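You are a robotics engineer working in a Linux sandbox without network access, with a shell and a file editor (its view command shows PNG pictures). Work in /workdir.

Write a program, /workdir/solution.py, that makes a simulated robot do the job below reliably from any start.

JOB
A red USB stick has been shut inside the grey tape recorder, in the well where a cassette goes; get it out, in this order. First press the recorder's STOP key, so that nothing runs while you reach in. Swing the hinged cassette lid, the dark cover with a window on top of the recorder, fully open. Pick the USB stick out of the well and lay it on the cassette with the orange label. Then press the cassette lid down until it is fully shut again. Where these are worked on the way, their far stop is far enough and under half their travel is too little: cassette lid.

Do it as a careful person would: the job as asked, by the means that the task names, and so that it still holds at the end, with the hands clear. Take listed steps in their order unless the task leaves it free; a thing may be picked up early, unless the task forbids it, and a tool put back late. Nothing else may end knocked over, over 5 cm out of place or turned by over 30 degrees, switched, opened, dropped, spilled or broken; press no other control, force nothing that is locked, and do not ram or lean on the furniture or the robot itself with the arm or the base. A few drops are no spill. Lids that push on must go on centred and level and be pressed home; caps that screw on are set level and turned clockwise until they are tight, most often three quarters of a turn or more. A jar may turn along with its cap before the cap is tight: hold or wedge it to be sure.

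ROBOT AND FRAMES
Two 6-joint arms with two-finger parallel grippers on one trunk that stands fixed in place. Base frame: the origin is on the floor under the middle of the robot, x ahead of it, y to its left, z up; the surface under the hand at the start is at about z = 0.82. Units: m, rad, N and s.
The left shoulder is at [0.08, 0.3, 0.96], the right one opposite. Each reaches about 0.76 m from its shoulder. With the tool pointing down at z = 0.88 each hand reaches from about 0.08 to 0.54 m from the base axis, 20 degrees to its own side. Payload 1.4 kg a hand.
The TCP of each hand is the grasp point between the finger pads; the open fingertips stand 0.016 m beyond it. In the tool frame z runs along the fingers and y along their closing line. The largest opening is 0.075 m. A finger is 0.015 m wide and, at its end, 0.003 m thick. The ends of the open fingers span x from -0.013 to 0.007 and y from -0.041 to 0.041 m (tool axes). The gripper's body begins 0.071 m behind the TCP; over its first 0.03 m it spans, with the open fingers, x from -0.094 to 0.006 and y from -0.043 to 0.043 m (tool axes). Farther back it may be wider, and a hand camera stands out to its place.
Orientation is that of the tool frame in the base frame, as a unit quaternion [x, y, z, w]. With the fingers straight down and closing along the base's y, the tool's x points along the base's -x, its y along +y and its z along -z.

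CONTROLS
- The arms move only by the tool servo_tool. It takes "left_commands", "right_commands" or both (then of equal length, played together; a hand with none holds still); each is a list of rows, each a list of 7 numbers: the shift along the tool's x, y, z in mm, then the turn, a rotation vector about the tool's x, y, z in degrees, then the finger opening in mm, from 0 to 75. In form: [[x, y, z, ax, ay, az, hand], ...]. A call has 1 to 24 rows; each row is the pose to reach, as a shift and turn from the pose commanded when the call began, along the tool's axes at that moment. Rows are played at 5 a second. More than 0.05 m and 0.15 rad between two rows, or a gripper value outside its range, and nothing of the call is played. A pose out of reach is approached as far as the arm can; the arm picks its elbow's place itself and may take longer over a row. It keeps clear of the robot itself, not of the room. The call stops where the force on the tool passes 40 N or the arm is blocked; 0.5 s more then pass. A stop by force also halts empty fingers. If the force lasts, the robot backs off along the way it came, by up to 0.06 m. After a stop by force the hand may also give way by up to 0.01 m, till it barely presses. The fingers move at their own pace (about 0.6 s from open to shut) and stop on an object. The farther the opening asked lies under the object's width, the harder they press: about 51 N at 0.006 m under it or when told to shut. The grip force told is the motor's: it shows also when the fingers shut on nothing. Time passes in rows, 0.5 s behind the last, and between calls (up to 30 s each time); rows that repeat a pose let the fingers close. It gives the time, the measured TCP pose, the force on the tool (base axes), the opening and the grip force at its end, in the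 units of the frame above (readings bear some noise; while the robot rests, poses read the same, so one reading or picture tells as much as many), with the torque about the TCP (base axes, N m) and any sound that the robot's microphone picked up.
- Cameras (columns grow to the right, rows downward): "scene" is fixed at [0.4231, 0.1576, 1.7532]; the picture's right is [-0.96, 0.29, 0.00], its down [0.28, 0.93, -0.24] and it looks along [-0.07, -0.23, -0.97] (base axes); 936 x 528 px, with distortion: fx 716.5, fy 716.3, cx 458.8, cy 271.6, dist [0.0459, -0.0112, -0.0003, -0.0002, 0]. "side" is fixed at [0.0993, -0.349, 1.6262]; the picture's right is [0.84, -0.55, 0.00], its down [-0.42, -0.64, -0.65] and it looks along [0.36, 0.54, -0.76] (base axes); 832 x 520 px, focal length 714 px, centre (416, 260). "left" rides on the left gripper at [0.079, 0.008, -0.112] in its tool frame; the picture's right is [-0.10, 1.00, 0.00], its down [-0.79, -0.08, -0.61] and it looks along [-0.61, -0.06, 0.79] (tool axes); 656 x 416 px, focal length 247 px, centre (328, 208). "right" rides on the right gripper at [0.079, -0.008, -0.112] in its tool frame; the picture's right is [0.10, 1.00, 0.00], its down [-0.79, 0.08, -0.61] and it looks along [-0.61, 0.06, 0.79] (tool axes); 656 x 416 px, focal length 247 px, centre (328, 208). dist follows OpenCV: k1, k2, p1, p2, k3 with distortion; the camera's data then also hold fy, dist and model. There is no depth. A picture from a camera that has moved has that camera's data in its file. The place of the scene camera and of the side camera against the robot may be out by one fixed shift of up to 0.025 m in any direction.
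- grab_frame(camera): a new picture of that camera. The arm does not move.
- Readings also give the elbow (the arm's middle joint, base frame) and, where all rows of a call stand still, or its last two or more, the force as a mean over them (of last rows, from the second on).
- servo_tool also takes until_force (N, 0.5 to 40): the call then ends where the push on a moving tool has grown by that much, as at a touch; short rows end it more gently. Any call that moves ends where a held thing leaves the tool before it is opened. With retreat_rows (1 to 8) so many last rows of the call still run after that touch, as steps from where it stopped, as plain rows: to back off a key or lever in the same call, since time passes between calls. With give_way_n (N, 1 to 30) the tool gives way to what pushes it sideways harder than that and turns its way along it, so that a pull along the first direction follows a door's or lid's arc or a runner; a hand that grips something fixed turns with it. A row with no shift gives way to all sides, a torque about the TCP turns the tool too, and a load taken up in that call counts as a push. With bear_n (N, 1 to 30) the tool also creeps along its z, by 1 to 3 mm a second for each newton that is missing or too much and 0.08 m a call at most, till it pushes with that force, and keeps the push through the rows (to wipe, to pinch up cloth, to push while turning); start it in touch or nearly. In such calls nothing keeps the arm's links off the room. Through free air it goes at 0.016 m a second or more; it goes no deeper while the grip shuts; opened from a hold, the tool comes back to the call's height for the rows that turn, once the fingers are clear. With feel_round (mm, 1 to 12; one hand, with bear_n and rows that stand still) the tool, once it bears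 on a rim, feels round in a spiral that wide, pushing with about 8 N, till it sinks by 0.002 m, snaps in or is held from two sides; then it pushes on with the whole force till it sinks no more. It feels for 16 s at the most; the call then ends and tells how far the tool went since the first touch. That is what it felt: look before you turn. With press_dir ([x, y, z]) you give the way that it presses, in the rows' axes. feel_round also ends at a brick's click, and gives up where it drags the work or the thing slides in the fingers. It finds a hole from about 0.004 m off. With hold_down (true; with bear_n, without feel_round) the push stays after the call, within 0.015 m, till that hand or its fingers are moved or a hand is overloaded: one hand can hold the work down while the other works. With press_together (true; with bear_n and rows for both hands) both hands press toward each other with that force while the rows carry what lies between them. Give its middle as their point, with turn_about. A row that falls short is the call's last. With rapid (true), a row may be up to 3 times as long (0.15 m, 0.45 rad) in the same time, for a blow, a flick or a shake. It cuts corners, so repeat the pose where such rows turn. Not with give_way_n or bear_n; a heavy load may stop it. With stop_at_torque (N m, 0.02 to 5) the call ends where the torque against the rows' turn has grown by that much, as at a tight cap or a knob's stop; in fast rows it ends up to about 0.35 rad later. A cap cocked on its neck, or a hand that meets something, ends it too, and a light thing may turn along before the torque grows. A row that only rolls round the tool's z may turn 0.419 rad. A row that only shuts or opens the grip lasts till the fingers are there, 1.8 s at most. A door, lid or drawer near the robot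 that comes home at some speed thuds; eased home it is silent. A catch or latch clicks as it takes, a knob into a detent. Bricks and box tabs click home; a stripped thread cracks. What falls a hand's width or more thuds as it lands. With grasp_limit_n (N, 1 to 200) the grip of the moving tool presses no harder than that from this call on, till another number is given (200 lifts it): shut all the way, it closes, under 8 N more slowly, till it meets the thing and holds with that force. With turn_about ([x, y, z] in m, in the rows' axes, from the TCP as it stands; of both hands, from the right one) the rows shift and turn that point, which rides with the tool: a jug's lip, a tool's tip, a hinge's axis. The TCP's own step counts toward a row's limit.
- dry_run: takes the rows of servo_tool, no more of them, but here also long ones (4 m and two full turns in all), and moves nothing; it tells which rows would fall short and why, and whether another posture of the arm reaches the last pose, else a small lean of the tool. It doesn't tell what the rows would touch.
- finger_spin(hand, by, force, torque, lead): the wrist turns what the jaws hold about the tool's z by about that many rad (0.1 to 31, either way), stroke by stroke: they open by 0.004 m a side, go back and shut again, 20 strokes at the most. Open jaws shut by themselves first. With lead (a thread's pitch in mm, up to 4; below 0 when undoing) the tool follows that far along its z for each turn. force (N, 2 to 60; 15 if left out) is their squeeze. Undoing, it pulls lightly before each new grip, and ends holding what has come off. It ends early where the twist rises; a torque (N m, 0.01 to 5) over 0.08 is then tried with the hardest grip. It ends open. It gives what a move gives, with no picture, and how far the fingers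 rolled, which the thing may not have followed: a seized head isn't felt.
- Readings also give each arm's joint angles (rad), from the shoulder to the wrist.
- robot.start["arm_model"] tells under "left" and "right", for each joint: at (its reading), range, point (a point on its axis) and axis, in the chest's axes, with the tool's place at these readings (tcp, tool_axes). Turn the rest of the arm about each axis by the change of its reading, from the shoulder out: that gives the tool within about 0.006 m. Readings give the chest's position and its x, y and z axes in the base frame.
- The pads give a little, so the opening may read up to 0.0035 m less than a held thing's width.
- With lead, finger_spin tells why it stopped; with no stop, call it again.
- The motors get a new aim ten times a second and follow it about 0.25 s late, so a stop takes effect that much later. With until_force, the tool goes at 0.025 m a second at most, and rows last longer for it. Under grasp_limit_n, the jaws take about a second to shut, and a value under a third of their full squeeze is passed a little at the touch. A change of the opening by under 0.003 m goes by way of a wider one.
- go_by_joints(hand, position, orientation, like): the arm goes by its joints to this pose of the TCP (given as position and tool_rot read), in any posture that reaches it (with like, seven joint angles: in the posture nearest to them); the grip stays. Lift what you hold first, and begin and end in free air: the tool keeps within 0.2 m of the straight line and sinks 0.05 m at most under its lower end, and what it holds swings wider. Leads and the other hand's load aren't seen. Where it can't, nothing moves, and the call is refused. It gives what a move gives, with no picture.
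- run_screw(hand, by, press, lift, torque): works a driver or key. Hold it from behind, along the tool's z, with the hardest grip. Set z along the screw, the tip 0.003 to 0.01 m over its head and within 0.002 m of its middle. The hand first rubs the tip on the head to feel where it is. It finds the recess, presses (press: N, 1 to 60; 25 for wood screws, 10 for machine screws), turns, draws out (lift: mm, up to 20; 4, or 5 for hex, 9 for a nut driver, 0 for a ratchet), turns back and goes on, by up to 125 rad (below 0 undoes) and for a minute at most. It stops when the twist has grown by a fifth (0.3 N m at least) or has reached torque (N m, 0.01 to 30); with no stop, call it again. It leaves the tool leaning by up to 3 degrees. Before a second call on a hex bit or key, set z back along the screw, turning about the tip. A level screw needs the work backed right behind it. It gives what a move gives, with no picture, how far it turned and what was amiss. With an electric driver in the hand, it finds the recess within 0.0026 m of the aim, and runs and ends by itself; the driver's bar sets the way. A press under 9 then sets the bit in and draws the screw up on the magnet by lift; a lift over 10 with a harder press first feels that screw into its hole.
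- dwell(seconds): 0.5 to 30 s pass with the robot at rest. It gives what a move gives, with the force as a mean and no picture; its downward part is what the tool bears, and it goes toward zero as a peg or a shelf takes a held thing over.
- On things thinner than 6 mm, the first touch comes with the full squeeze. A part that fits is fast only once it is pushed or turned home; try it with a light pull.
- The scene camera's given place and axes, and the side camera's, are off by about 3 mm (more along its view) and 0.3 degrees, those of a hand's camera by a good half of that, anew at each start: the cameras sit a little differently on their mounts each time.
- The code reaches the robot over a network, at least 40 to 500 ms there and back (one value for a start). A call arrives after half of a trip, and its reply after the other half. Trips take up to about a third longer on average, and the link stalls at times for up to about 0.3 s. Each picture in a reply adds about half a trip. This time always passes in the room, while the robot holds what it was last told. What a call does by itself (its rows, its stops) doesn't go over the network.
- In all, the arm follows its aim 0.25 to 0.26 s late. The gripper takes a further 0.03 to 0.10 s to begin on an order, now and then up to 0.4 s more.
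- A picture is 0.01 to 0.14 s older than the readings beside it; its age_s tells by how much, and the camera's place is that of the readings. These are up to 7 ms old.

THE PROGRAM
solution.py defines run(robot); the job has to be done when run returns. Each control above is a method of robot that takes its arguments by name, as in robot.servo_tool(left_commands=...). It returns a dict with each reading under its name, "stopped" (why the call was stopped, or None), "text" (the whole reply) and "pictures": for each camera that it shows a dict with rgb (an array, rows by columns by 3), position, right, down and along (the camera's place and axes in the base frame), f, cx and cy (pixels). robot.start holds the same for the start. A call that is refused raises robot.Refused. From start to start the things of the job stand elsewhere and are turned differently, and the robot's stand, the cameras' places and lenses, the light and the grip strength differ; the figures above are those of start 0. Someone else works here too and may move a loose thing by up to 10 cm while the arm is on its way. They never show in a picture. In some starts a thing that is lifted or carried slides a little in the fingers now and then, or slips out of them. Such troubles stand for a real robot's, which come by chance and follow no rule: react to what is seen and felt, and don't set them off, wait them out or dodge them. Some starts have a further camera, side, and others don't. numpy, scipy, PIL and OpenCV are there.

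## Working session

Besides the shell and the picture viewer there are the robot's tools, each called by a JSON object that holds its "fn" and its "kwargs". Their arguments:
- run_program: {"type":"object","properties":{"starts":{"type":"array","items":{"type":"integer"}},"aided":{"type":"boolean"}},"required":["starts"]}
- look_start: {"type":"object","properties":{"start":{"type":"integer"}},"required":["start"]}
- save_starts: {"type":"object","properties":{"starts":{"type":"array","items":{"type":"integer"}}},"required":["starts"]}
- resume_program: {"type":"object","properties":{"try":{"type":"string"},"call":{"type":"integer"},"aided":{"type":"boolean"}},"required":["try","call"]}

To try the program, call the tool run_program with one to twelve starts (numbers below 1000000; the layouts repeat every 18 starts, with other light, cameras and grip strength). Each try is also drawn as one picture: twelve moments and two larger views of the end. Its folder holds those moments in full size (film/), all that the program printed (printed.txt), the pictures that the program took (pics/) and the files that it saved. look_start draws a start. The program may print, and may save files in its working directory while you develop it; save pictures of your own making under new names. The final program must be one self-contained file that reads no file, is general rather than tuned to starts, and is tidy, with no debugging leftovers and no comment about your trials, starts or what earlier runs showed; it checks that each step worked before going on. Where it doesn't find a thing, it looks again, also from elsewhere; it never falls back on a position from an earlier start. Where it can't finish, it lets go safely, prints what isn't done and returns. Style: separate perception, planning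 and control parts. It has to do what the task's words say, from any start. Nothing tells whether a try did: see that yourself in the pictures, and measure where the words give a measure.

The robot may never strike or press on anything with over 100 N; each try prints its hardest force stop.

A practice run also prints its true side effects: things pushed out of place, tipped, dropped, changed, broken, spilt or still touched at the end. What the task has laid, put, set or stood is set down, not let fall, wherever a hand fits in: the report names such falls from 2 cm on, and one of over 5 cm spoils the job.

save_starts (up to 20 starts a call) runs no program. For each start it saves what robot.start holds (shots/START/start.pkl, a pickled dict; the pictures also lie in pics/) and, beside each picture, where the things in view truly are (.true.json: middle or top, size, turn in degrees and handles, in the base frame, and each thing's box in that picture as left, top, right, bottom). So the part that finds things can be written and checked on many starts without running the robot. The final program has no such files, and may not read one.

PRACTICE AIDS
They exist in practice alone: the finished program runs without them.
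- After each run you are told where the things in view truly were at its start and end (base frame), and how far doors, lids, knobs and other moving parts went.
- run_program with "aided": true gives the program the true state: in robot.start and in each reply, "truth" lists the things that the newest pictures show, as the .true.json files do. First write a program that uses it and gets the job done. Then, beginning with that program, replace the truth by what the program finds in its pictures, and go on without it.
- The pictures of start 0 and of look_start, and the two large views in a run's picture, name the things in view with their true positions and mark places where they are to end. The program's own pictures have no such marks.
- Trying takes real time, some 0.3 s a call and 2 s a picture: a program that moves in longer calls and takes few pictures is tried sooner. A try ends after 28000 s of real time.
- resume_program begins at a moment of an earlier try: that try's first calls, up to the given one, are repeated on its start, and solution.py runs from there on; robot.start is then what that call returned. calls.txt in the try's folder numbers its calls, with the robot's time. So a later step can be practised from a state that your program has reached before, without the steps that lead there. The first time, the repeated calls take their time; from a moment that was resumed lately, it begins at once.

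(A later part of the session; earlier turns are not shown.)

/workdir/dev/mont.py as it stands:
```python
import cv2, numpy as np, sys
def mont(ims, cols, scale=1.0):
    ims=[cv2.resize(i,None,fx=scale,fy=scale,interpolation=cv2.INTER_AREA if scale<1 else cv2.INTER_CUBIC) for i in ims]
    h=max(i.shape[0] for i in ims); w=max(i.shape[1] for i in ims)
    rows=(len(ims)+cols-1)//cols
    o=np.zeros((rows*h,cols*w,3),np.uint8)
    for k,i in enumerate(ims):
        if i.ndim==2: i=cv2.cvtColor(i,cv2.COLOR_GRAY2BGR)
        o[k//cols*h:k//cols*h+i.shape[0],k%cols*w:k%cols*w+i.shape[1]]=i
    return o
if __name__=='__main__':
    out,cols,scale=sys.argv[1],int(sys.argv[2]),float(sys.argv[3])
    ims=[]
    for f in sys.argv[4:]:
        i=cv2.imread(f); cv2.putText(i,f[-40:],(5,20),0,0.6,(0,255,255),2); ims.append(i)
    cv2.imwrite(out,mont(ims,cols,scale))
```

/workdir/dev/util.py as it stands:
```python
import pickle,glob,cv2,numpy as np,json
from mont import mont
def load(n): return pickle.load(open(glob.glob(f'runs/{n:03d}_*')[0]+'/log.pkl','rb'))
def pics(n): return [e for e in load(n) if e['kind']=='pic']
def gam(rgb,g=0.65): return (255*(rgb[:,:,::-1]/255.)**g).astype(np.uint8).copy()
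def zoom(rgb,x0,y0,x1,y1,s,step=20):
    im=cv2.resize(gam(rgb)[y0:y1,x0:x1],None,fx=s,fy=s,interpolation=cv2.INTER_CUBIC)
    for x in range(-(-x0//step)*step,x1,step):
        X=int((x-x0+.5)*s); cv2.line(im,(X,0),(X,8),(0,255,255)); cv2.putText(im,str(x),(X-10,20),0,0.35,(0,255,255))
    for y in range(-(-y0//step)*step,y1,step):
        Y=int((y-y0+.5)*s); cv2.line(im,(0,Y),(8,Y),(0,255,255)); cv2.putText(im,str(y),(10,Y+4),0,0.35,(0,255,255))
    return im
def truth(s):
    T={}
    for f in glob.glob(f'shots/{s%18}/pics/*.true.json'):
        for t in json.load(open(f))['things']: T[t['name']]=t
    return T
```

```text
truly, at the start (base frame, m): tape stop key middle [0.393, 0.063, 0.868], slid to -0.0 (shut 0.0, open 0.002); cassette lid middle [0.491, 0.08, 0.873], turned to -0.0 degrees (shut 0.0, open 105.0); usb stick middle [0.491, 0.085, 0.862], turned -89.0 degrees; orange cassette middle [0.369, -0.08, 0.825], turned 62.0 degrees; crumpled lyric sheet middle [0.54, 0.255, 0.841], turned -90.0 degrees; tape play key middle [0.393, 0.131, 0.868], slid to -0.0 (shut 0.0, open 0.002); green-tipped rechargeable cell middle [0.554, -0.342, 0.827], turned -82.0 degrees; green-tipped rechargeable cell middle [0.563, -0.382, 0.827], turned -102.0 degrees; tape rewind key middle [0.393, 0.097, 0.868], slid to -0.0 (shut 0.0, open 0.002); headphone plug middle [0.55, -0.468, 0.826], turned -90.0 degrees; tape recorder middle [0.5, 0.08, 0.849], turned -90.0 degrees; yellow lead plug middle [0.568, -0.12, 0.826], turned -90.0 degrees; metronome start key middle [0.66, -0.279, 0.847], slid to -0.0 (shut 0.0, open 0.002); tempo knob middle [0.664, -0.316, 0.853], turned to 68.0 degrees (shut 0.0, open 270.0); tape record key middle [0.393, 0.029, 0.868], slid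 to -0.0 (shut 0.0, open 0.002); tape volume knob middle [0.432, 0.028, 0.871], turned to 135.0 degrees (shut 0.0, open 270.0)
truly, at the end (base frame, m): tape stop key middle [0.393, 0.063, 0.868], slid to -0.0 (shut 0.0, open 0.002); cassette lid middle [0.541, 0.08, 0.917], turned to 105.0 degrees (shut 0.0, open 105.0); usb stick middle [0.323, 0.296, 0.959], turned -3.0 degrees; orange cassette middle [0.369, -0.08, 0.825], turned 62.0 degrees; tape play key middle [0.393, 0.131, 0.868], slid to -0.0 (shut 0.0, open 0.002); tape rewind key middle [0.393, 0.097, 0.868], slid to -0.0 (shut 0.0, open 0.002); crumpled lyric sheet middle [0.54, 0.255, 0.841], turned -90.0 degrees; headphone plug middle [0.55, -0.468, 0.826], turned -90.0 degrees; green-tipped rechargeable cell middle [0.554, -0.342, 0.827], turned -82.0 degrees; green-tipped rechargeable cell middle [0.563, -0.382, 0.827], turned -102.0 degrees; tape record key middle [0.393, 0.029, 0.868], slid to -0.0 (shut 0.0, open 0.002); tape volume knob middle [0.432, 0.028, 0.871], turned to 135.0 degrees (shut 0.0, open 270.0); tape recorder middle [0.5, 0.08, 0.849], turned -90.0 degrees; guitar pick middle [0.628, -0.416, 0.821], turned -60.0 degrees; headphone cord middle [0.596, -0.573, 0.823]; tempo knob middle [0.664, -0.316, 0.853], turned to 68.0 degrees (shut 0.0, open 270.0)
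truly, parts that move: tape stop key slides from 0 (shut) to 2 (open) mm: -0 at the start, -0 to 2 on the way, -0 at the end; cassette lid turns from 0 (shut) to 105 (open) degrees: -0 at the start, -0 to 105 on the way, 105 at the end; tape play key slides from 0 (shut) to 2 (open) mm: -0 at the start, -0 to -0 on the way, -0 at the end; tape rewind key slides from 0 (shut) to 2 (open) mm: -0 at the start, -0 to -0 on the way, -0 at the end; metronome start key slides from 0 (shut) to 2 (open) mm: -0 at the start, -0 to -0 on the way, -0 at the end; tempo knob turns from 0 (shut) to 270 (open) degrees: 68 at the start, 68 to 68 on the way, 68 at the end; tape record key slides from 0 (shut) to 2 (open) mm: -0 at the start, -0 to -0 on the way, -0 at the end; tape volume knob turns from 0 (shut) to 270 (open) degrees: 135 at the start, 135 to 135 on the way, 135 at the end
Done: press STOP
Done: open the lid
Not done: lay the stick on the cassette, shut the lid (the cassette is out of reach).

start 26: the program ran to its end; ended at 84 s after 72 calls; force stops 0; side effects: none; picture: runs/006_start26/film.png
truly, at the start (base frame, m): tape stop key middle [0.443, 0.113, 0.868], slid to -0.0 (shut 0.0, open 0.002); cassette lid middle [0.541, 0.13, 0.873], turned to -0.0 degrees (shut 0.0, open 105.0); usb stick middle [0.541, 0.135, 0.862], turned -89.0 degrees; orange cassette middle [0.438, -0.103, 0.825], turned 116.0 degrees; tape play key middle [0.443, 0.181, 0.868], slid to -0.0 (shut 0.0, open 0.002); tape rewind key middle [0.443, 0.147, 0.868], slid to -0.0 (shut 0.0, open 0.002); crumpled lyric sheet middle [0.59, 0.305, 0.841], turned -90.0 degrees; green-tipped rechargeable cell middle [0.604, -0.292, 0.827], turned -82.0 degrees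; green-tipped rechargeable cell middle [0.613, -0.332, 0.827], turned -102.0 degrees; tape record key middle [0.443, 0.079, 0.868], slid to -0.0 (shut 0.0, open 0.002); tape recorder middle [0.55, 0.13, 0.849], turned -90.0 degrees; tape volume knob middle [0.482, 0.078, 0.871], turned to 135.0 degrees (shut 0.0, open 270.0); headphone plug middle [0.6, -0.418, 0.826], turned -90.0 degrees; guitar pick middle [0.678, -0.366, 0.821], turned -60.0 degrees; tempo knob middle [0.714, -0.266, 0.853], turned to 68.0 degrees (shut 0.0, open 270.0); metronome start key middle [0.71, -0.229, 0.847], slid to -0.0 (shut 0.0, open 0.002)
truly, at the end (base frame, m): tape stop key middle [0.48, 0.115, 0.868], slid to -0.0 (shut 0.0, open 0.002); cassette lid middle [0.629, 0.129, 0.917], turned to 105.0 degrees (shut 0.0, open 105.0); usb stick middle [0.579, 0.134, 0.862], turned -90.0 degrees; orange cassette middle [0.438, -0.103, 0.825], turned 116.0 degrees; tape play key middle [0.482, 0.183, 0.868], slid to -0.0 (shut 0.0, open 0.002); tape rewind key middle [0.481, 0.149, 0.868], slid to -0.0 (shut 0.0, open 0.002); tape record key middle [0.48, 0.081, 0.868], slid to -0.0 (shut 0.0, open 0.002); crumpled lyric sheet middle [0.59, 0.305, 0.841], turned -90.0 degrees; tape volume knob middle [0.519, 0.079, 0.871], turned to 135.0 degrees (shut 0.0, open 270.0); headphone plug middle [0.6, -0.418, 0.826], turned -90.0 degrees; tape recorder middle [0.588, 0.13, 0.849], turned -91.0 degrees; green-tipped rechargeable cell middle [0.613, -0.332, 0.827], turned -102.0 degrees; green-tipped rechargeable cell middle [0.604, -0.292, 0.827], turned -82.0 degrees; headphone cord middle [0.646, -0.523, 0.823]; guitar pick middle [0.678, -0.366, 0.821], turned -60.0 degrees; red lead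 plug middle [0.608, 0.01, 0.826], turned -90.0 degrees
truly, parts that move: tape stop key slides from 0 (shut) to 2 (open) mm: -0 at the start, -0 to 1.7 on the way, -0 at the end; cassette lid turns from 0 (shut) to 105 (open) degrees: -0 at the start, -0 to 105 on the way, 105 at the end; tape play key slides from 0 (shut) to 2 (open) mm: -0 at the start, -0 to -0 on the way, -0 at the end; tape rewind key slides from 0 (shut) to 2 (open) mm: -0 at the start, -0 to -0 on the way, -0 at the end; tape record key slides from 0 (shut) to 2 (open) mm: -0 at the start, -0 to -0 on the way, -0 at the end; tape volume knob turns from 0 (shut) to 270 (open) degrees: 135 at the start, 135 to 135 on the way, 135 at the end; tempo knob turns from 0 (shut) to 270 (open) degrees: 68 at the start, 68 to 68 on the way, 68 at the end; metronome start key slides from 0 (shut) to 2 (open) mm: -0 at the start, -0 to -0 on the way, -0 at the end
Done: press STOP
Done: open the lid
Not done: lay the stick on the cassette, shut the lid (the stick doesn't stay on the cassette).

start 29: the program ran to its end; ended at 152 s after 135 calls; force stops 0; side effects: none; picture: runs/006_start29/film.png
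truly, at the start (base frame, m): tape stop key middle [0.443, 0.163, 0.868], slid to -0.0 (shut 0.0, open 0.002); cassette lid middle [0.541, 0.18, 0.873], turned to -0.0 degrees (shut 0.0, open 105.0); usb stick middle [0.541, 0.185, 0.862], turned -89.0 degrees; orange cassette middle [0.38, 0.001, 0.825], turned 130.0 degrees; tape play key middle [0.443, 0.231, 0.868], slid to -0.0 (shut 0.0, open 0.002); tape rewind key middle [0.443, 0.197, 0.868], slid to -0.0 (shut 0.0, open 0.002); tape record key middle [0.443, 0.129, 0.868], slid to -0.0 (shut 0.0, open 0.002); tape volume knob middle [0.482, 0.128, 0.871], turned to 135.0 degrees (shut 0.0, open 270.0); tape recorder middle [0.55, 0.18, 0.849], turned -90.0 degrees; crumpled lyric sheet middle [0.59, 0.355, 0.841], turned -90.0 degrees; headphone plug middle [0.6, -0.368, 0.826], turned -90.0 degrees; green-tipped rechargeable cell middle [0.604, -0.242, 0.827], turned -82.0 degrees; green-tipped rechargeable cell middle [0.613, -0.282, 0.827], turned -102.0 degrees; guitar pick middle [0.678, -0.316, 0.821], turned -60.0 degrees; headphone cord middle [0.646, -0.473, 0.823]; red lead plug middle [0.608, 0.06, 0.826], turned -90.0 degrees
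truly, at the end (base frame, m): tape stop key middle [0.443, 0.163, 0.868], slid to -0.0 (shut 0.0, open 0.002); cassette lid middle [0.541, 0.18, 0.873], turned to -0.0 degrees (shut 0.0, open 105.0); usb stick middle [0.376, -0.007, 0.835], turned -46.0 degrees; orange cassette middle [0.376, -0.005, 0.825], turned 129.0 degrees; tape play key middle [0.443, 0.231, 0.868], slid to -0.0 (shut 0.0, open 0.002); tape rewind key middle [0.443, 0.197, 0.868], slid to -0.0 (shut 0.0, open 0.002); tape record key middle [0.443, 0.129, 0.868], slid to -0.0 (shut 0.0, open 0.002); tape volume knob middle [0.482, 0.128, 0.871], turned to 135.0 degrees (shut 0.0, open 270.0); tape recorder middle [0.55, 0.18, 0.849], turned -90.0 degrees; crumpled lyric sheet middle [0.59, 0.355, 0.841], turned -90.0 degrees; headphone plug middle [0.6, -0.368, 0.826], turned -90.0 degrees; green-tipped rechargeable cell middle [0.613, -0.282, 0.827], turned -102.0 degrees; green-tipped rechargeable cell middle [0.604, -0.242, 0.827], turned -82.0 degrees; headphone cord middle [0.646, -0.473, 0.823]; guitar pick middle [0.678, -0.316, 0.821], turned -60.0 degrees; red lead plug middle [0.608, 0.06, 0.826], turned -90.0 degrees
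truly, parts that move: tape stop key slides from 0 (shut) to 2 (open) mm: -0 at the start, -0 to 2 on the way, -0 at the end; cassette lid turns from 0 (shut) to 105 (open) degrees: -0 at the start, -0 to 105 on the way, -0 at the end; tape play key slides from 0 (shut) to 2 (open) mm: -0 at the start, -0 to -0 on the way, -0 at the end; tape rewind key slides from 0 (shut) to 2 (open) mm: -0 at the start, -0 to -0 on the way, -0 at the end; tape record key slides from 0 (shut) to 2 (open) mm: -0 at the start, -0 to -0 on the way, -0 at the end; tape volume knob turns from 0 (shut) to 270 (open) degrees: 135 at the start, 135 to 135 on the way, 135 at the end; tempo knob turns from 0 (shut) to 270 (open) degrees: 68 at the start, 68 to 68 on the way, 68 at the end
Done: press STOP
Done: open the lid
Done: lay the stick on the cassette
Done: shut the lid

start 34: the program ran to its end; ended at 116 s after 91 calls; force stops 0; side effects: none; picture: runs/006_start34/film.png
truly, at the start (base frame, m): tape stop key middle [0.443, 0.163, 0.868], slid to -0.0 (shut 0.0, open 0.002); cassette lid middle [0.541, 0.18, 0.873], turned to -0.0 degrees (shut 0.0, open 105.0); usb stick middle [0.541, 0.185, 0.862], turned -89.0 degrees; orange cassette middle [0.566, -0.106, 0.825], turned -34.0 degrees; tape play key middle [0.443, 0.231, 0.868], slid to -0.0 (shut 0.0, open 0.002); tape rewind key middle [0.443, 0.197, 0.868], slid to -0.0 (shut 0.0, open 0.002); tape record key middle [0.443, 0.129, 0.868], slid to -0.0 (shut 0.0, open 0.002); tape volume knob middle [0.482, 0.128, 0.871], turned to 135.0 degrees (shut 0.0, open 270.0); tape recorder middle [0.55, 0.18, 0.849], turned -90.0 degrees; crumpled lyric sheet middle [0.59, 0.355, 0.841],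 turned -90.0 degrees; headphone plug middle [0.6, -0.368, 0.826], turned -90.0 degrees; green-tipped rechargeable cell middle [0.604, -0.242, 0.827], turned -82.0 degrees; green-tipped rechargeable cell middle [0.613, -0.282, 0.827], turned -102.0 degrees; guitar pick middle [0.678, -0.316, 0.821], turned -60.0 degrees; headphone cord middle [0.646, -0.473, 0.823]; red lead plug middle [0.608, 0.06, 0.826], turned -90.0 degrees
truly, at the end (base frame, m): tape stop key middle [0.443, 0.163, 0.868], slid to -0.0 (shut 0.0, open 0.002); cassette lid middle [0.591, 0.18, 0.917], turned to 105.0 degrees (shut 0.0, open 105.0); usb stick middle [0.541, 0.185, 0.862], turned -89.0 degrees; orange cassette middle [0.566, -0.106, 0.825], turned -34.0 degrees; tape play key middle [0.443, 0.231, 0.868], slid to -0.0 (shut 0.0, open 0.002); tape rewind key middle [0.443, 0.197, 0.868], slid to -0.0 (shut 0.0, open 0.002); tape record key middle [0.443, 0.129, 0.868], slid to -0.0 (shut 0.0, open 0.002); tape volume knob middle [0.482, 0.128, 0.871], turned to 135.0 degrees (shut 0.0, open 270.0); tape recorder middle [0.55, 0.18, 0.849], turned -90.0 degrees; crumpled lyric sheet middle [0.59, 0.355, 0.841], turned -90.0 degrees; headphone plug middle [0.6, -0.368, 0.826], turned -90.0 degrees; green-tipped rechargeable cell middle [0.613, -0.282, 0.827], turned -102.0 degrees; green-tipped rechargeable cell middle [0.604, -0.242, 0.827], turned -82.0 degrees; headphone cord middle [0.646, -0.473, 0.823]; guitar pick middle [0.678, -0.316, 0.821], turned -60.0 degrees; red lead plug middle [0.608, 0.06, 0.826], turned -90.0 degrees
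truly, parts that move: tape stop key slides from 0 (shut) to 2 (open) mm: -0 at the start, -0 to 2 on the way, -0 at the end; cassette lid turns from 0 (shut) to 105 (open) degrees: -0 at the start, -0 to 105 on the way, 105 at the end; tape play key slides from 0 (shut) to 2 (open) mm: -0 at the start, -0 to -0 on the way, -0 at the end; tape rewind key slides from 0 (shut) to 2 (open) mm: -0 at the start, -0 to -0 on the way, -0 at the end; tape record key slides from 0 (shut) to 2 (open) mm: -0 at the start, -0 to -0 on the way, -0 at the end; tape volume knob turns from 0 (shut) to 270 (open) degrees: 135 at the start, 135 to 135 on the way, 135 at the end; tempo knob turns from 0 (shut) to 270 (open) degrees: 68 at the start, 68 to 68 on the way, 68 at the end
Done: press STOP
Not done: open the lid, lay the stick on the cassette, shut the lid (the lid stays at 97 degrees).

start 35: the program ran to its end; ended at 124 s after 117 calls; force stops 0; side effects: none; picture: runs/006_start35/film.png
truly, at the start (base frame, m): tape stop key middle [0.443, 0.113, 0.868], slid to -0.0 (shut 0.0, open 0.002); cassette lid middle [0.541, 0.13, 0.873], turned to -0.0 degrees (shut 0.0, open 105.0); usb stick middle [0.541, 0.135, 0.862], turned -89.0 degrees; orange cassette middle [0.48, -0.206, 0.825], turned 54.0 degrees; tape play key middle [0.443, 0.181, 0.868], slid to -0.0 (shut 0.0, open 0.002); tape rewind key middle [0.443, 0.147, 0.868], slid to -0.0 (shut 0.0, open 0.002); crumpled lyric sheet middle [0.59, 0.305, 0.841], turned -90.0 degrees; green-tipped rechargeable cell middle [0.604, -0.292, 0.827], turned -82.0 degrees; tape record key middle [0.443, 0.079, 0.868], slid to -0.0 (shut 0.0, open 0.002); green-tipped rechargeable cell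 middle [0.613, -0.332, 0.827], turned -102.0 degrees; tape recorder middle [0.55, 0.13, 0.849], turned -90.0 degrees; tape volume knob middle [0.482, 0.078, 0.871], turned to 135.0 degrees (shut 0.0, open 270.0); headphone plug middle [0.6, -0.418, 0.826], turned -90.0 degrees; guitar pick middle [0.678, -0.366, 0.821], turned -60.0 degrees; tempo knob middle [0.714, -0.266, 0.853], turned to 68.0 degrees (shut 0.0, open 270.0); metronome start key middle [0.71, -0.229, 0.847], slid to -0.0 (shut 0.0, open 0.002)
truly, at the end (base frame, m): tape stop key middle [0.443, 0.113, 0.868], slid to -0.0 (shut 0.0, open 0.002); cassette lid middle [0.541, 0.13, 0.873], turned to -0.0 degrees (shut 0.0, open 105.0); usb stick middle [0.48, -0.2, 0.835], turned -50.0 degrees; orange cassette middle [0.482, -0.207, 0.825], turned 52.0 degrees; tape play key middle [0.443, 0.181, 0.868], slid to -0.0 (shut 0.0, open 0.002); tape rewind key middle [0.443, 0.147, 0.868], slid to -0.0 (shut 0.0, open 0.002); tape record key middle [0.443, 0.079, 0.868], slid to -0.0 (shut 0.0, open 0.002); tape volume knob middle [0.482, 0.078, 0.871], turned to 135.0 degrees (shut 0.0, open 270.0); crumpled lyric sheet middle [0.59, 0.305, 0.841], turned -90.0 degrees; tape recorder middle [0.55, 0.13, 0.849], turned -90.0 degrees; headphone plug middle [0.6, -0.418, 0.826], turned -90.0 degrees; green-tipped rechargeable cell middle [0.613, -0.332, 0.827], turned -102.0 degrees; green-tipped rechargeable cell middle [0.604, -0.292, 0.827], turned -82.0 degrees; headphone cord middle [0.646, -0.523, 0.823]; guitar pick middle [0.678, -0.366, 0.821], turned -60.0 degrees; red lead plug middle [0.608, 0.01, 0.826], turned -90.0 degrees
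truly, parts that move: tape stop key slides from 0 (shut) to 2 (open) mm: -0 at the start, -0 to 2 on the way, -0 at the end; cassette lid turns from 0 (shut) to 105 (open) degrees: -0 at the start, -0 to 105 on the way, -0 at the end; tape play key slides from 0 (shut) to 2 (open) mm: -0 at the start, -0 to -0 on the way, -0 at the end; tape rewind key slides from 0 (shut) to 2 (open) mm: -0 at the start, -0 to -0 on the way, -0 at the end; tape record key slides from 0 (shut) to 2 (open) mm: -0 at the start, -0 to -0 on the way, -0 at the end; tape volume knob turns from 0 (shut) to 270 (open) degrees: 135 at the start, 135 to 135 on the way, 135 at the end; tempo knob turns from 0 (shut) to 270 (open) degrees: 68 at the start, 68 to 68 on the way, 68 at the end; metronome start key slides from 0 (shut) to 2 (open) mm: -0 at the start, -0 to -0 on the way, -0 at the end
Done: press STOP
Done: open the lid
Done: lay the stick on the cassette
Done: shut the lid

start 31: the program ran to its end; ended at 130 s after 87 calls; force stops 0; side effects: none; picture: runs/006_start31/film.png
truly, at the start (base frame, m): tape stop key middle [0.393, 0.113, 0.868], slid to -0.0 (shut 0.0, open 0.002); cassette lid middle [0.491, 0.13, 0.873], turned to -0.0 degrees (shut 0.0, open 105.0); usb stick middle [0.491, 0.135, 0.862], turned -89.0 degrees; orange cassette middle [0.309, -0.085, 0.825], turned 90.0 degrees; tape play key middle [0.393, 0.181, 0.868], slid to -0.0 (shut 0.0, open 0.002); tape rewind key middle [0.393, 0.147, 0.868], slid to -0.0 (shut 0.0, open 0.002); crumpled lyric sheet middle [0.54, 0.305, 0.841], turned -90.0 degrees; green-tipped rechargeable cell middle [0.554, -0.292, 0.827], turned -82.0 degrees; green-tipped rechargeable cell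 middle [0.563, -0.332, 0.827], turned -102.0 degrees; tape recorder middle [0.5, 0.13, 0.849], turned -90.0 degrees; headphone plug middle [0.55, -0.418, 0.826], turned -90.0 degrees; tape record key middle [0.393, 0.079, 0.868], slid to -0.0 (shut 0.0, open 0.002); tape volume knob middle [0.432, 0.078, 0.871], turned to 135.0 degrees (shut 0.0, open 270.0); guitar pick middle [0.628, -0.366, 0.821], turned -60.0 degrees; tempo knob middle [0.664, -0.266, 0.853], turned to 68.0 degrees (shut 0.0, open 270.0); metronome start key middle [0.66, -0.229, 0.847], slid to -0.0 (shut 0.0, open 0.002)
truly, at the end (base frame, m): tape stop key middle [0.393, 0.113, 0.868], slid to -0.0 (shut 0.0, open 0.002); cassette lid middle [0.541, 0.13, 0.917], turned to 105.0 degrees (shut 0.0, open 105.0); usb stick middle [0.491, 0.135, 0.862], turned -89.0 degrees; orange cassette middle [0.309, -0.085, 0.825], turned 90.0 degrees; tape play key middle [0.393, 0.181, 0.868], slid to -0.0 (shut 0.0, open 0.002); tape rewind key middle [0.393, 0.147, 0.868], slid to -0.0 (shut 0.0, open 0.002); crumpled lyric sheet middle [0.54, 0.305, 0.841], turned -90.0 degrees; tape record key middle [0.393, 0.079, 0.868], slid to -0.0 (shut 0.0, open 0.002); tape volume knob middle [0.432, 0.078, 0.871], turned to 135.0 degrees (shut 0.0, open 270.0); headphone plug middle [0.55, -0.418, 0.826], turned -90.0 degrees; tape recorder middle [0.5, 0.13, 0.849], turned -90.0 degrees; green-tipped rechargeable cell middle [0.563, -0.332, 0.827], turned -102.0 degrees; green-tipped rechargeable cell middle [0.554, -0.292, 0.827], turned -82.0 degrees; headphone cord middle [0.596, -0.523, 0.823]; guitar pick middle [0.628, -0.366, 0.821], turned -60.0 degrees; tempo knob middle [0.664, -0.266, 0.853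], turned to 68.0 degrees (shut 0.0, open 270.0)
truly, parts that move: tape stop key slides from 0 (shut) to 2 (open) mm: -0 at the start, -0 to 2 on the way, -0 at the end; cassette lid turns from 0 (shut) to 105 (open) degrees: -0 at the start, -0 to 105 on the way, 105 at the end; tape play key slides from 0 (shut) to 2 (open) mm: -0 at the start, -0 to -0 on the way, -0 at the end; tape rewind key slides from 0 (shut) to 2 (open) mm: -0 at the start, -0 to -0 on the way, -0 at the end; tape record key slides from 0 (shut) to 2 (open) mm: -0 at the start, -0 to -0 on the way, -0 at the end; tape volume knob turns from 0 (shut) to 270 (open) degrees: 135 at the start, 135 to 135 on the way, 135 at the end; tempo knob turns from 0 (shut) to 270 (open) degrees: 68 at the start, 68 to 68 on the way, 68 at the end; metronome start key slides from 0 (shut) to 2 (open) mm: -0 at the start, -0 to -0 on the way, -0 at the end
Done: press STOP
Not done: open the lid, lay the stick on the cassette, shut the lid (the lid stays at 97 degrees).
```

```bash
cd /workdir && for s in 19 22 24 25; do echo "=== $s"; sed -n '/Done: open the lid/,$p' runs/006_start$s/log.txt | grep -v '^  [lr] ' | cut -c1-170 | head -48; done
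```

```text
=== 19
Done: open the lid
PIC 12 left 105.0 ('usb', [0.491, 0.085, 0.862], -89.0, 0) ('tap', [0.5, 0.08, 0.849], -90.0, 0) ('ora', [0.3, -0.158, 0.825], -112.0, 0)
find_sticks ['[488.7  83.8 857.7] 89']
plan_grasp ('[488.6  75.9 857.7]', 'tilt 20', 'head -92')
plan_route 1
PIC 13 left 105.0 ('usb', [0.491, 0.085, 0.862], -89.0, 0) ('tap', [0.5, 0.08, 0.849], -90.0, 0) ('ora', [0.3, -0.158, 0.825], -112.0, 0)
find_recorder ('[500.7  73.  859.3] -0', 0.58, 298)
anchor ('[500.4  73.  865. ] 0', -1.9, '[1.3 3.  2.2]')
find_sticks ['[492.   82.4 857.7] 92']
plan_grasp ('[492.2  75.7 857.7]', 'tilt 28', 'head -89')
settle [-0.8  0.3  0.6]
settle [0.2 0.2 0.5]
touch_down (True, '[ 1.  -0.4  5.4]')
set_grip 17.0
plan_lay ('[ 292.6 -168.9  829.5]', 'tilt 28', 'head -109')
plan_route 3
PIC 14 left 105.0 ('usb', [0.302, -0.151, 0.868], -109.0, 2) ('tap', [0.5, 0.08, 0.849], -90.0, 0) ('ora', [0.3, -0.158, 0.825], -112.0, 0)
find_cassette None
PIC 15 scene 105.0 ('usb', [0.302, -0.151, 0.868], -109.0, 2) ('tap', [0.5, 0.08, 0.849], -90.0, 0) ('ora', [0.3, -0.158, 0.825], -112.0, 0)
find_cassette None
PIC 16 side 105.0 ('usb', [0.302, -0.151, 0.868], -109.0, 2) ('tap', [0.5, 0.08, 0.849], -90.0, 0) ('ora', [0.3, -0.158, 0.825], -112.0, 0)
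find_cassette None
plan_route 1
PIC 17 scene 105.0 ('usb', [0.323, 0.299, 0.956], -2.0, 28) ('tap', [0.5, 0.08, 0.849], -90.0, 0) ('ora', [0.3, -0.158, 0.825], -112.0, 0)
find_cassette ('[ 292.6 -168.8  829.6] -112', 0.81, 374)
plan_lay ('[ 292.6 -168.8  829.5]', 'tilt 28', 'head -109')
plan_route 1
PIC 18 left 105.0 ('usb', [0.304, -0.151, 0.863], -108.0, 2) ('tap', [0.5, 0.08, 0.849], -90.0, 0) ('ora', [0.3, -0.158, 0.825], -112.0, 0)
find_cassette None
PIC 19 scene 105.0 ('usb', [0.304, -0.151, 0.863], -108.0, 2) ('tap', [0.5, 0.08, 0.849], -90.0, 0) ('ora', [0.3, -0.158, 0.825], -112.0, 0)
find_cassette None
PIC 20 side 105.0 ('usb', [0.304, -0.151, 0.863], -108.0, 2) ('tap', [0.5, 0.08, 0.849], -90.0, 0) ('ora', [0.3, -0.158, 0.825], -112.0, 0)
find_cassette None
plan_route 1
PIC 21 scene 105.0 ('usb', [0.321, 0.3, 0.955], -2.0, 28) ('tap', [0.5, 0.08, 0.849], -90.0, 0) ('ora', [0.3, -0.158, 0.825], -112.0, 0)
find_cassette ('[ 292.4 -168.8  830.2] -112', 0.81, 372)
plan_lay ('[ 292.6 -168.9  829.5]', 'tilt 28', 'head -109')
plan_route 1
PIC 22 left 105.0 ('usb', [0.305, -0.15, 0.864], -109.0, 3) ('tap', [0.5, 0.08, 0.849], -90.0, 0) ('ora', [0.3, -0.158, 0.825], -112.0, 0)
find_cassette None
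PIC 23 scene 105.0 ('usb', [0.305, -0.15, 0.864], -109.0, 3) ('tap', [0.5, 0.08, 0.849], -90.0, 0) ('ora', [0.3, -0.158, 0.825], -112.0, 0)
find_cassette None
PIC 24 side 105.0 ('usb', [0.305, -0.15, 0.864], -109.0, 3) ('tap', [0.5, 0.08, 0.849], -90.0, 0) ('ora', [0.3, -0.158, 0.825], -112.0, 0)
find_cassette None
plan_route 1
PIC 25 scene 105.0 ('usb', [0.322, 0.3, 0.954], -2.0, 28) ('tap', [0.5, 0.08, 0.849], -90.0, 0) ('ora', [0.3, -0.158, 0.825], -112.0, 0)
find_cassette ('[ 292.3 -168.8  830.4] -112', 0.8, 371)
plan_lay ('[ 292.5 -169.   829.5]', 'tilt 28', 'head -109')
=== 22
Done: open the lid
PIC 8 left 105.0 ('usb', [0.541, 0.085, 0.862], -89.0, 0) ('tap', [0.55, 0.08, 0.849], -90.0, 0) ('ora', [0.504, -0.092, 0.825], 161.0, 0)
mount [ 0.1 -0.1 -0.6] [ 0.4  0.1 -0.1]
find_sticks ['[540.5  82.5 857.7] 89']
plan_grasp ('[540.4  74.7 857.7]', 'tilt 29', 'head -94')
plan_route 1
PIC 9 left 105.0 ('usb', [0.541, 0.085, 0.862], -89.0, 0) ('tap', [0.55, 0.08, 0.849], -90.0, 0) ('ora', [0.504, -0.092, 0.825], 161.0, 0)
find_recorder ('[549.7  70.4 860.9] 0', 0.53, 277)
anchor ('[549.9  69.9 865. ] 0', -5.0, '[ 0.7  3.4 -0.1]')
find_sticks ['[541.4  82.8 857.7] 92']
plan_grasp ('[541.8  72.8 857.7]', 'tilt 28', 'head -89')
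settle [ 0.5 -0.1 -0.7]
settle [-0.4  0.4 -1.8]
touch_down (True, '[ 0.  -0.1  2.6]')
set_grip 17.2
plan_lay ('[498.5 -97.1 829.5]', 'tilt 28', 'head -42')
plan_route 2
PIC 10 left 105.0 ('usb', [0.499, -0.08, 0.866], -43.0, 1) ('tap', [0.55, 0.08, 0.849], -90.0, 0) ('ora', [0.504, -0.092, 0.825], 161.0, 0)
find_cassette None
PIC 11 scene 105.0 ('usb', [0.499, -0.08, 0.866], -43.0, 1) ('tap', [0.55, 0.08, 0.849], -90.0, 0) ('ora', [0.504, -0.092, 0.825], 161.0, 0)
find_cassette None
PIC 12 side 105.0 ('usb', [0.499, -0.08, 0.866], -43.0, 1) ('tap', [0.55, 0.08, 0.849], -90.0, 0) ('ora', [0.504, -0.092, 0.825], 161.0, 0)
find_cassette ('[488.5 -95.7 830.8] 160', 0.73, 389)
plan_lay ('[488.  -94.9 829.5]', 'tilt 28', 'head -28')
plan_route 1
PIC 13 left 105.0 ('usb', [0.488, -0.076, 0.853], -29.0, 1) ('tap', [0.55, 0.08, 0.849], -90.0, 0) ('ora', [0.504, -0.092, 0.825], 161.0, 0)
find_cassette None
PIC 14 scene 105.0 ('usb', [0.488, -0.076, 0.853], -29.0, 1) ('tap', [0.55, 0.08, 0.849], -90.0, 0) ('ora', [0.504, -0.092, 0.825], 161.0, 0)
find_cassette None
PIC 15 side 105.0 ('usb', [0.488, -0.076, 0.853], -29.0, 1) ('tap', [0.55, 0.08, 0.849], -90.0, 0) ('ora', [0.504, -0.092, 0.825], 161.0, 0)
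find_cassette ('[487.6 -94.5 828.4] 160', 0.72, 385)
plan_lay ('[488.  -95.1 829.5]', 'tilt 28', 'head -28')
plan_route 1
PIC 16 left 105.0 ('usb', [0.488, -0.076, 0.853], -29.0, 1) ('tap', [0.55, 0.08, 0.849], -90.0, 0) ('ora', [0.504, -0.092, 0.825], 161.0, 0)
find_cassette None
PIC 17 scene 105.0 ('usb', [0.488, -0.076, 0.853], -29.0, 1) ('tap', [0.55, 0.08, 0.849], -90.0, 0) ('ora', [0.504, -0.092, 0.825], 161.0, 0)
find_cassette None
PIC 18 side 105.0 ('usb', [0.488, -0.076, 0.853], -29.0, 1) ('tap', [0.55, 0.08, 0.849], -90.0, 0) ('ora', [0.504, -0.092, 0.825], 161.0, 0)
find_cassette ('[488.5 -96.1 831.1] 160', 0.72, 384)
plan_lay ('[488.  -95.1 829.5]', 'tilt 28', 'head -28')
plan_route 1
PIC 19 left 105.0 ('usb', [0.487, -0.076, 0.853], -29.0, 1) ('tap', [0.55, 0.08, 0.849], -90.0, 0) ('ora', [0.504, -0.092, 0.825], 161.0, 0)
find_cassette None
PIC 20 scene 105.0 ('usb', [0.487, -0.076, 0.853], -29.0, 1) ('tap', [0.55, 0.08, 0.849], -90.0, 0) ('ora', [0.504, -0.092, 0.825], 161.0, 0)
find_cassette None
PIC 21 side 105.0 ('usb', [0.487, -0.076, 0.853], -29.0, 1) ('tap', [0.55, 0.08, 0.849], -90.0, 0) ('ora', [0.504, -0.092, 0.825], 161.0, 0)
find_cassette ('[488.5 -96.  831. ] 160', 0.72, 385)
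plan_lay ('[488.  -95.1 829.5]', 'tilt 28', 'head -28')
=== 24
Done: open the lid
PIC 8 left 105.0 ('usb', [0.541, 0.085, 0.862], -89.0, 0) ('tap', [0.55, 0.08, 0.849], -90.0, 0) ('ora', [0.339, -0.105, 0.825], 115.0, 0)
mount [-4.6  0.5 -0. ] [ 0.1 -0.5 -0.6]
find_sticks ['[540.1  82.  857.7] 88']
plan_grasp ('[539.9  74.5 857.7]', 'tilt 29', 'head -95')
plan_route 1
PIC 9 left 105.0 ('usb', [0.541, 0.085, 0.862], -89.0, 0) ('tap', [0.55, 0.08, 0.849], -90.0, 0) ('ora', [0.339, -0.105, 0.825], 115.0, 0)
find_recorder ('[550.6  70.9 861.8] -0', 0.48, 262)
anchor ('[550.2  70.  865. ] 0', -6.3, '[1.5 3.3 0. ]')
find_sticks ['[542.2  84.1 857.7] 95']
plan_grasp ('[543.   74.2 857.7]', 'tilt 28', 'head -87')
settle [ 0.4 -0.7  1. ]
settle [-0.6 -0.2 -1.2]
touch_down (True, '[0.7 0.  2.9]')
set_grip 17.3
plan_lay ('[ 332.1 -105.6  829.5]', 'tilt 29', 'head -56')
plan_route 2
PIC 10 left 105.0 ('usb', [0.339, -0.086, 0.869], -57.0, 1) ('tap', [0.55, 0.08, 0.849], -90.0, 0) ('ora', [0.339, -0.105, 0.825], 115.0, 0)
find_cassette ('[ 331.9 -125.7  834.9] 115', 0.54, 259)
anchor ('[ 333.9 -124.3  829.5] 115', -11.2, '[2.9 1.2 0.1]')
plan_lay ('[ 333.9 -124.3  829.5]', 'tilt 29', 'head -57')
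plan_route 1
PIC 11 left 105.0 ('usb', [0.341, -0.101, 0.868], -57.0, 1) ('tap', [0.55, 0.08, 0.849], -90.0, 0) ('ora', [0.339, -0.105, 0.825], 115.0, 0)
find_cassette None
PIC 12 scene 105.0 ('usb', [0.341, -0.101, 0.868], -57.0, 1) ('tap', [0.55, 0.08, 0.849], -90.0, 0) ('ora', [0.339, -0.105, 0.825], 115.0, 0)
find_cassette None
PIC 13 side 105.0 ('usb', [0.341, -0.101, 0.868], -57.0, 1) ('tap', [0.55, 0.08, 0.849], -90.0, 0) ('ora', [0.339, -0.105, 0.825], 115.0, 0)
find_cassette ('[ 328.7 -107.7  829.5] 116', 0.68, 362)
plan_lay ('[ 328.8 -107.7  829.5]', 'tilt 29', 'head -57')
plan_route 1
PIC 14 left 105.0 ('usb', [0.33, -0.086, 0.857], -57.0, 2) ('tap', [0.55, 0.08, 0.849], -90.0, 0) ('ora', [0.339, -0.105, 0.825], 115.0, 0)
find_cassette ('[ 334.3 -122.3  832.3] 115', 0.5, 220)
anchor ('[ 334.8 -122.1  829.5] 115', -14.1, '[3.2 0.4 0.1]')
plan_lay ('[ 334.8 -122.1  829.5]', 'tilt 29', 'head -57')
plan_route 1
PIC 15 left 105.0 ('usb', [0.339, -0.102, 0.875], -58.0, 2) ('tap', [0.55, 0.08, 0.849], -90.0, 0) ('ora', [0.339, -0.105, 0.825], 115.0, 0)
find_cassette None
PIC 16 scene 105.0 ('usb', [0.339, -0.102, 0.875], -58.0, 2) ('tap', [0.55, 0.08, 0.849], -90.0, 0) ('ora', [0.339, -0.105, 0.825], 115.0, 0)
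find_cassette None
PIC 17 side 105.0 ('usb', [0.339, -0.102, 0.875], -58.0, 2) ('tap', [0.55, 0.08, 0.849], -90.0, 0) ('ora', [0.339, -0.105, 0.825], 115.0, 0)
find_cassette ('[ 329.2 -107.9  830.6] 116', 0.68, 366)
plan_lay ('[ 328.7 -107.7  829.5]', 'tilt 29', 'head -57')
plan_route 1
PIC 18 left 105.0 ('usb', [0.328, -0.087, 0.859], -58.0, 2) ('tap', [0.55, 0.08, 0.849], -90.0, 0) ('ora', [0.339, -0.105, 0.825], 115.0, 0)
find_cassette ('[ 334.8 -121.2  830.1] 115', 0.53, 231)
anchor ('[ 335.1 -121.4  829.5] 115', -14.8, '[3.  0.  0.1]')
plan_lay ('[ 335.1 -121.4  829.5]', 'tilt 29', 'head -57')
plan_route 1
=== 25
Done: open the lid
PIC 9 left 105.0 ('usb', [0.491, 0.085, 0.862], -89.0, 0) ('tap', [0.5, 0.08, 0.849], -90.0, 0) ('ora', [0.369, -0.08, 0.825], 62.0, 0)
find_sticks ['[490.4  84.9 857.7] 89']
plan_grasp ('[490.2  77.3 857.7]', 'tilt 20', 'head -92')
plan_route 1
PIC 10 left 105.0 ('usb', [0.491, 0.085, 0.862], -89.0, 0) ('tap', [0.5, 0.08, 0.849], -90.0, 0) ('ora', [0.369, -0.08, 0.825], 62.0, 0)
find_recorder ('[496.6  78.8 865.1] 1', 0.6, 287)
anchor ('[496.5  77.5 865. ] 0', -6.2, '[ 2.4  1.8 -4.1]')
find_sticks ['[486.9  93.4 857.7] 92']
plan_grasp ('[487.4  83.4 857.7]', 'tilt 28', 'head -89')
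settle [-0.  -0.7  0.1]
settle [ 0.4 -0.1  1.2]
touch_down (True, '[-0.  -0.4  0.6]')
set_grip 17.2
plan_lay ('[356.6 -72.7 829.5]', 'tilt 28', 'head -111')
plan_route 3
PIC 11 left 105.0 ('usb', [0.367, -0.068, 0.873], -111.0, 1) ('tap', [0.5, 0.08, 0.849], -90.0, 0) ('ora', [0.369, -0.08, 0.825], 62.0, 0)
find_cassette None
PIC 12 scene 105.0 ('usb', [0.367, -0.068, 0.873], -111.0, 1) ('tap', [0.5, 0.08, 0.849], -90.0, 0) ('ora', [0.369, -0.08, 0.825], 62.0, 0)
find_cassette ('[357.4 -69.1 831.2] 62', 0.44, 238)
plan_lay ('[357.9 -69.  829.5]', 'tilt 28', 'head -111')
plan_route 1
PIC 13 left 105.0 ('usb', [0.365, -0.067, 0.87], -111.0, 1) ('tap', [0.5, 0.08, 0.849], -90.0, 0) ('ora', [0.369, -0.08, 0.825], 62.0, 0)
find_cassette None
PIC 14 scene 105.0 ('usb', [0.365, -0.067, 0.87], -111.0, 1) ('tap', [0.5, 0.08, 0.849], -90.0, 0) ('ora', [0.369, -0.08, 0.825], 62.0, 0)
find_cassette None
PIC 15 side 105.0 ('usb', [0.365, -0.067, 0.87], -111.0, 1) ('tap', [0.5, 0.08, 0.849], -90.0, 0) ('ora', [0.369, -0.08, 0.825], 62.0, 0)
find_cassette ('[353.2 -77.6 823.4] 61', 0.76, 406)
plan_lay ('[356.4 -78.3 829.5]', 'tilt 28', 'head -112')
plan_route 1
PIC 16 left 105.0 ('usb', [0.367, -0.07, 0.869], -111.0, 1) ('tap', [0.5, 0.08, 0.849], -90.0, 0) ('ora', [0.369, -0.08, 0.825], 62.0, 0)
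find_cassette None
PIC 17 scene 105.0 ('usb', [0.367, -0.07, 0.869], -111.0, 1) ('tap', [0.5, 0.08, 0.849], -90.0, 0) ('ora', [0.369, -0.08, 0.825], 62.0, 0)
find_cassette None
PIC 18 side 105.0 ('usb', [0.367, -0.07, 0.869], -112.0, 1) ('tap', [0.5, 0.08, 0.849], -90.0, 0) ('ora', [0.369, -0.08, 0.825], 62.0, 0)
find_cassette ('[353.3 -77.6 823.5] 61', 0.75, 401)
plan_lay ('[356.4 -78.3 829.5]', 'tilt 28', 'head -112')
plan_route 1
PIC 19 left 105.0 ('usb', [0.367, -0.07, 0.869], -112.0, 1) ('tap', [0.5, 0.08, 0.849], -90.0, 0) ('ora', [0.369, -0.08, 0.825], 62.0, 0)
find_cassette None
PIC 20 scene 105.0 ('usb', [0.367, -0.07, 0.869], -112.0, 1) ('tap', [0.5, 0.08, 0.849], -90.0, 0) ('ora', [0.369, -0.08, 0.825], 62.0, 0)
find_cassette None
PIC 21 side 105.0 ('usb', [0.367, -0.071, 0.869], -112.0, 1) ('tap', [0.5, 0.08, 0.849], -90.0, 0) ('ora', [0.369, -0.08, 0.825], 62.0, 0)
find_cassette ('[353.6 -77.7 824.3] 61', 0.75, 402)
plan_lay ('[356.4 -78.3 829.5]', 'tilt 28', 'head -112')
plan_route 1
PIC 22 left 105.0 ('usb', [0.367, -0.071, 0.869], -112.0, 1) ('tap', [0.5, 0.08, 0.849], -90.0, 0) ('ora', [0.369, -0.08, 0.825], 62.0, 0)
find_cassette None
```

```bash
cd /workdir && grep -h '^!' runs/006_*/log.txt | sed 's/.*op [0-9.]* [0-9.]*//' | sort | uniq -c | cut -c1-400; for s in 19 20 21 22 23 24 25 26 29 31 34 35; do echo -n "$s: "; awk '/^PIC/{t=$4} /^measure_lid/{printf "%s/%s  ", t,$2}' runs/006_start$s/log.txt; echo; done
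```

```text
     12   ['heard: click']
      5   ['heard: thud']
      1   ['left hand out of reach, approached as far as the arm can: row 1 (row 1: the arm is stretched; short by 0.005 m and 0.017 rad)']
      1   ['left hand out of reach, approached as far as the arm can: row 14 (row 14: joint 4 at its end (1 is at the shoulder); short by 0.005 m and 0.052 rad)']
      1   ['left hand out of reach, approached as far as the arm can: row 2 (row 2: the arm is stretched; short by 0.004 m and 0.017 rad)']
      1   ['left hand out of reach, approached as far as the arm can: row 2 (row 2: the arm is stretched; short by 0.005 m and 0.0 rad)']
      1  stopped in row 1 (left hand): the held thing left the tool; the commanded pose is now the measured one ['stopped in row 1 (left hand): the held thing left the tool; the commanded pose is now the measured one']
19: -0.0/0.5  45.5/45.5  105.0/98.0  105.0/97.0  105.0/105.0  
20: -0.0/0.0  44.7/44.5  105.0/96.0  105.0/98.0  105.0/105.0  105.0/105.0  -0.0/0.0  
21: -0.0/0.0  45.6/45.5  105.0/105.0  105.0/105.0  -0.0/0.0  
22: -0.0/0.0  44.9/44.5  105.0/105.0  
23: -0.0/0.0  47.1/47.0  105.0/98.5  105.0/96.5  105.0/105.0  105.0/105.0  -0.0/0.0  
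24: -0.0/0.0  43.0/42.5  105.0/105.0  
25: -0.0/0.0  46.6/46.5  105.0/105.0  
26: -0.0/0.0  44.9/44.5  105.0/97.0  105.0/105.0  
29: -0.0/0.0  44.9/44.5  105.0/96.5  105.0/97.0  105.0/97.0  105.0/105.0  105.0/99.5  -0.0/0.0  
31: -0.0/0.0  46.4/46.0  105.0/98.0  105.0/100.0  105.0/97.0  105.0/97.5  105.0/97.0  105.0/97.0  
34: -0.0/0.0  46.5/46.5  105.0/95.5  105.0/95.5  105.0/95.0  105.0/95.5  105.0/95.0  105.0/97.0  
35: -0.0/0.0  44.7/44.0  105.0/105.0  105.0/105.0  -0.0/0.0  
```

```bash
cd /workdir && cat > dev/util.py.new <<'E'
import pickle,glob,cv2,numpy as np,json,functools
from mont import mont
@functools.lru_cache(4)
def load(n):
    """n: run number, or 'run_start'"""
    n=str(n)
    d=glob.glob('/workdir/runs/%03d_start%s'%(int(n.split('_')[0]),n.split('_')[1])) if '_' in n else glob.glob(f'/workdir/runs/{int(n):03d}_*')
    return pickle.load(open(d[0]+'/log.pkl','rb'))
E
sed -n '4,$p' dev/util.py >> dev/util.py.new && mv dev/util.py.new dev/util.py
cat > dev/sh.py <<'E'
# sh.py cols scale run_start:idx ...
import sys
from util import *
cols,scale=int(sys.argv[1]),float(sys.argv[2]); ims=[]
for a in sys.argv[3:]:
    r,ii=a.split(':')
    for i in ii.split(','):
        p=pics(r)[int(i)]; im=gam(p['c']['rgb'])
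        if p['cam'] in('left','right'): im=im[::-1,::-1].copy()
        else: im=cv2.resize(im,(656,416))
        cv2.putText(im,r+':'+i,(5,25),0,0.8,(0,255,255),2); ims.append(im)
cv2.imwrite('/workdir/dev/m1.png',mont(ims,cols,scale))
E
python3 dev/sh.py 3 0.8 6_19:14 6_22:10 6_24:10,11 6_25:11,10
```

```text
(no output)
```

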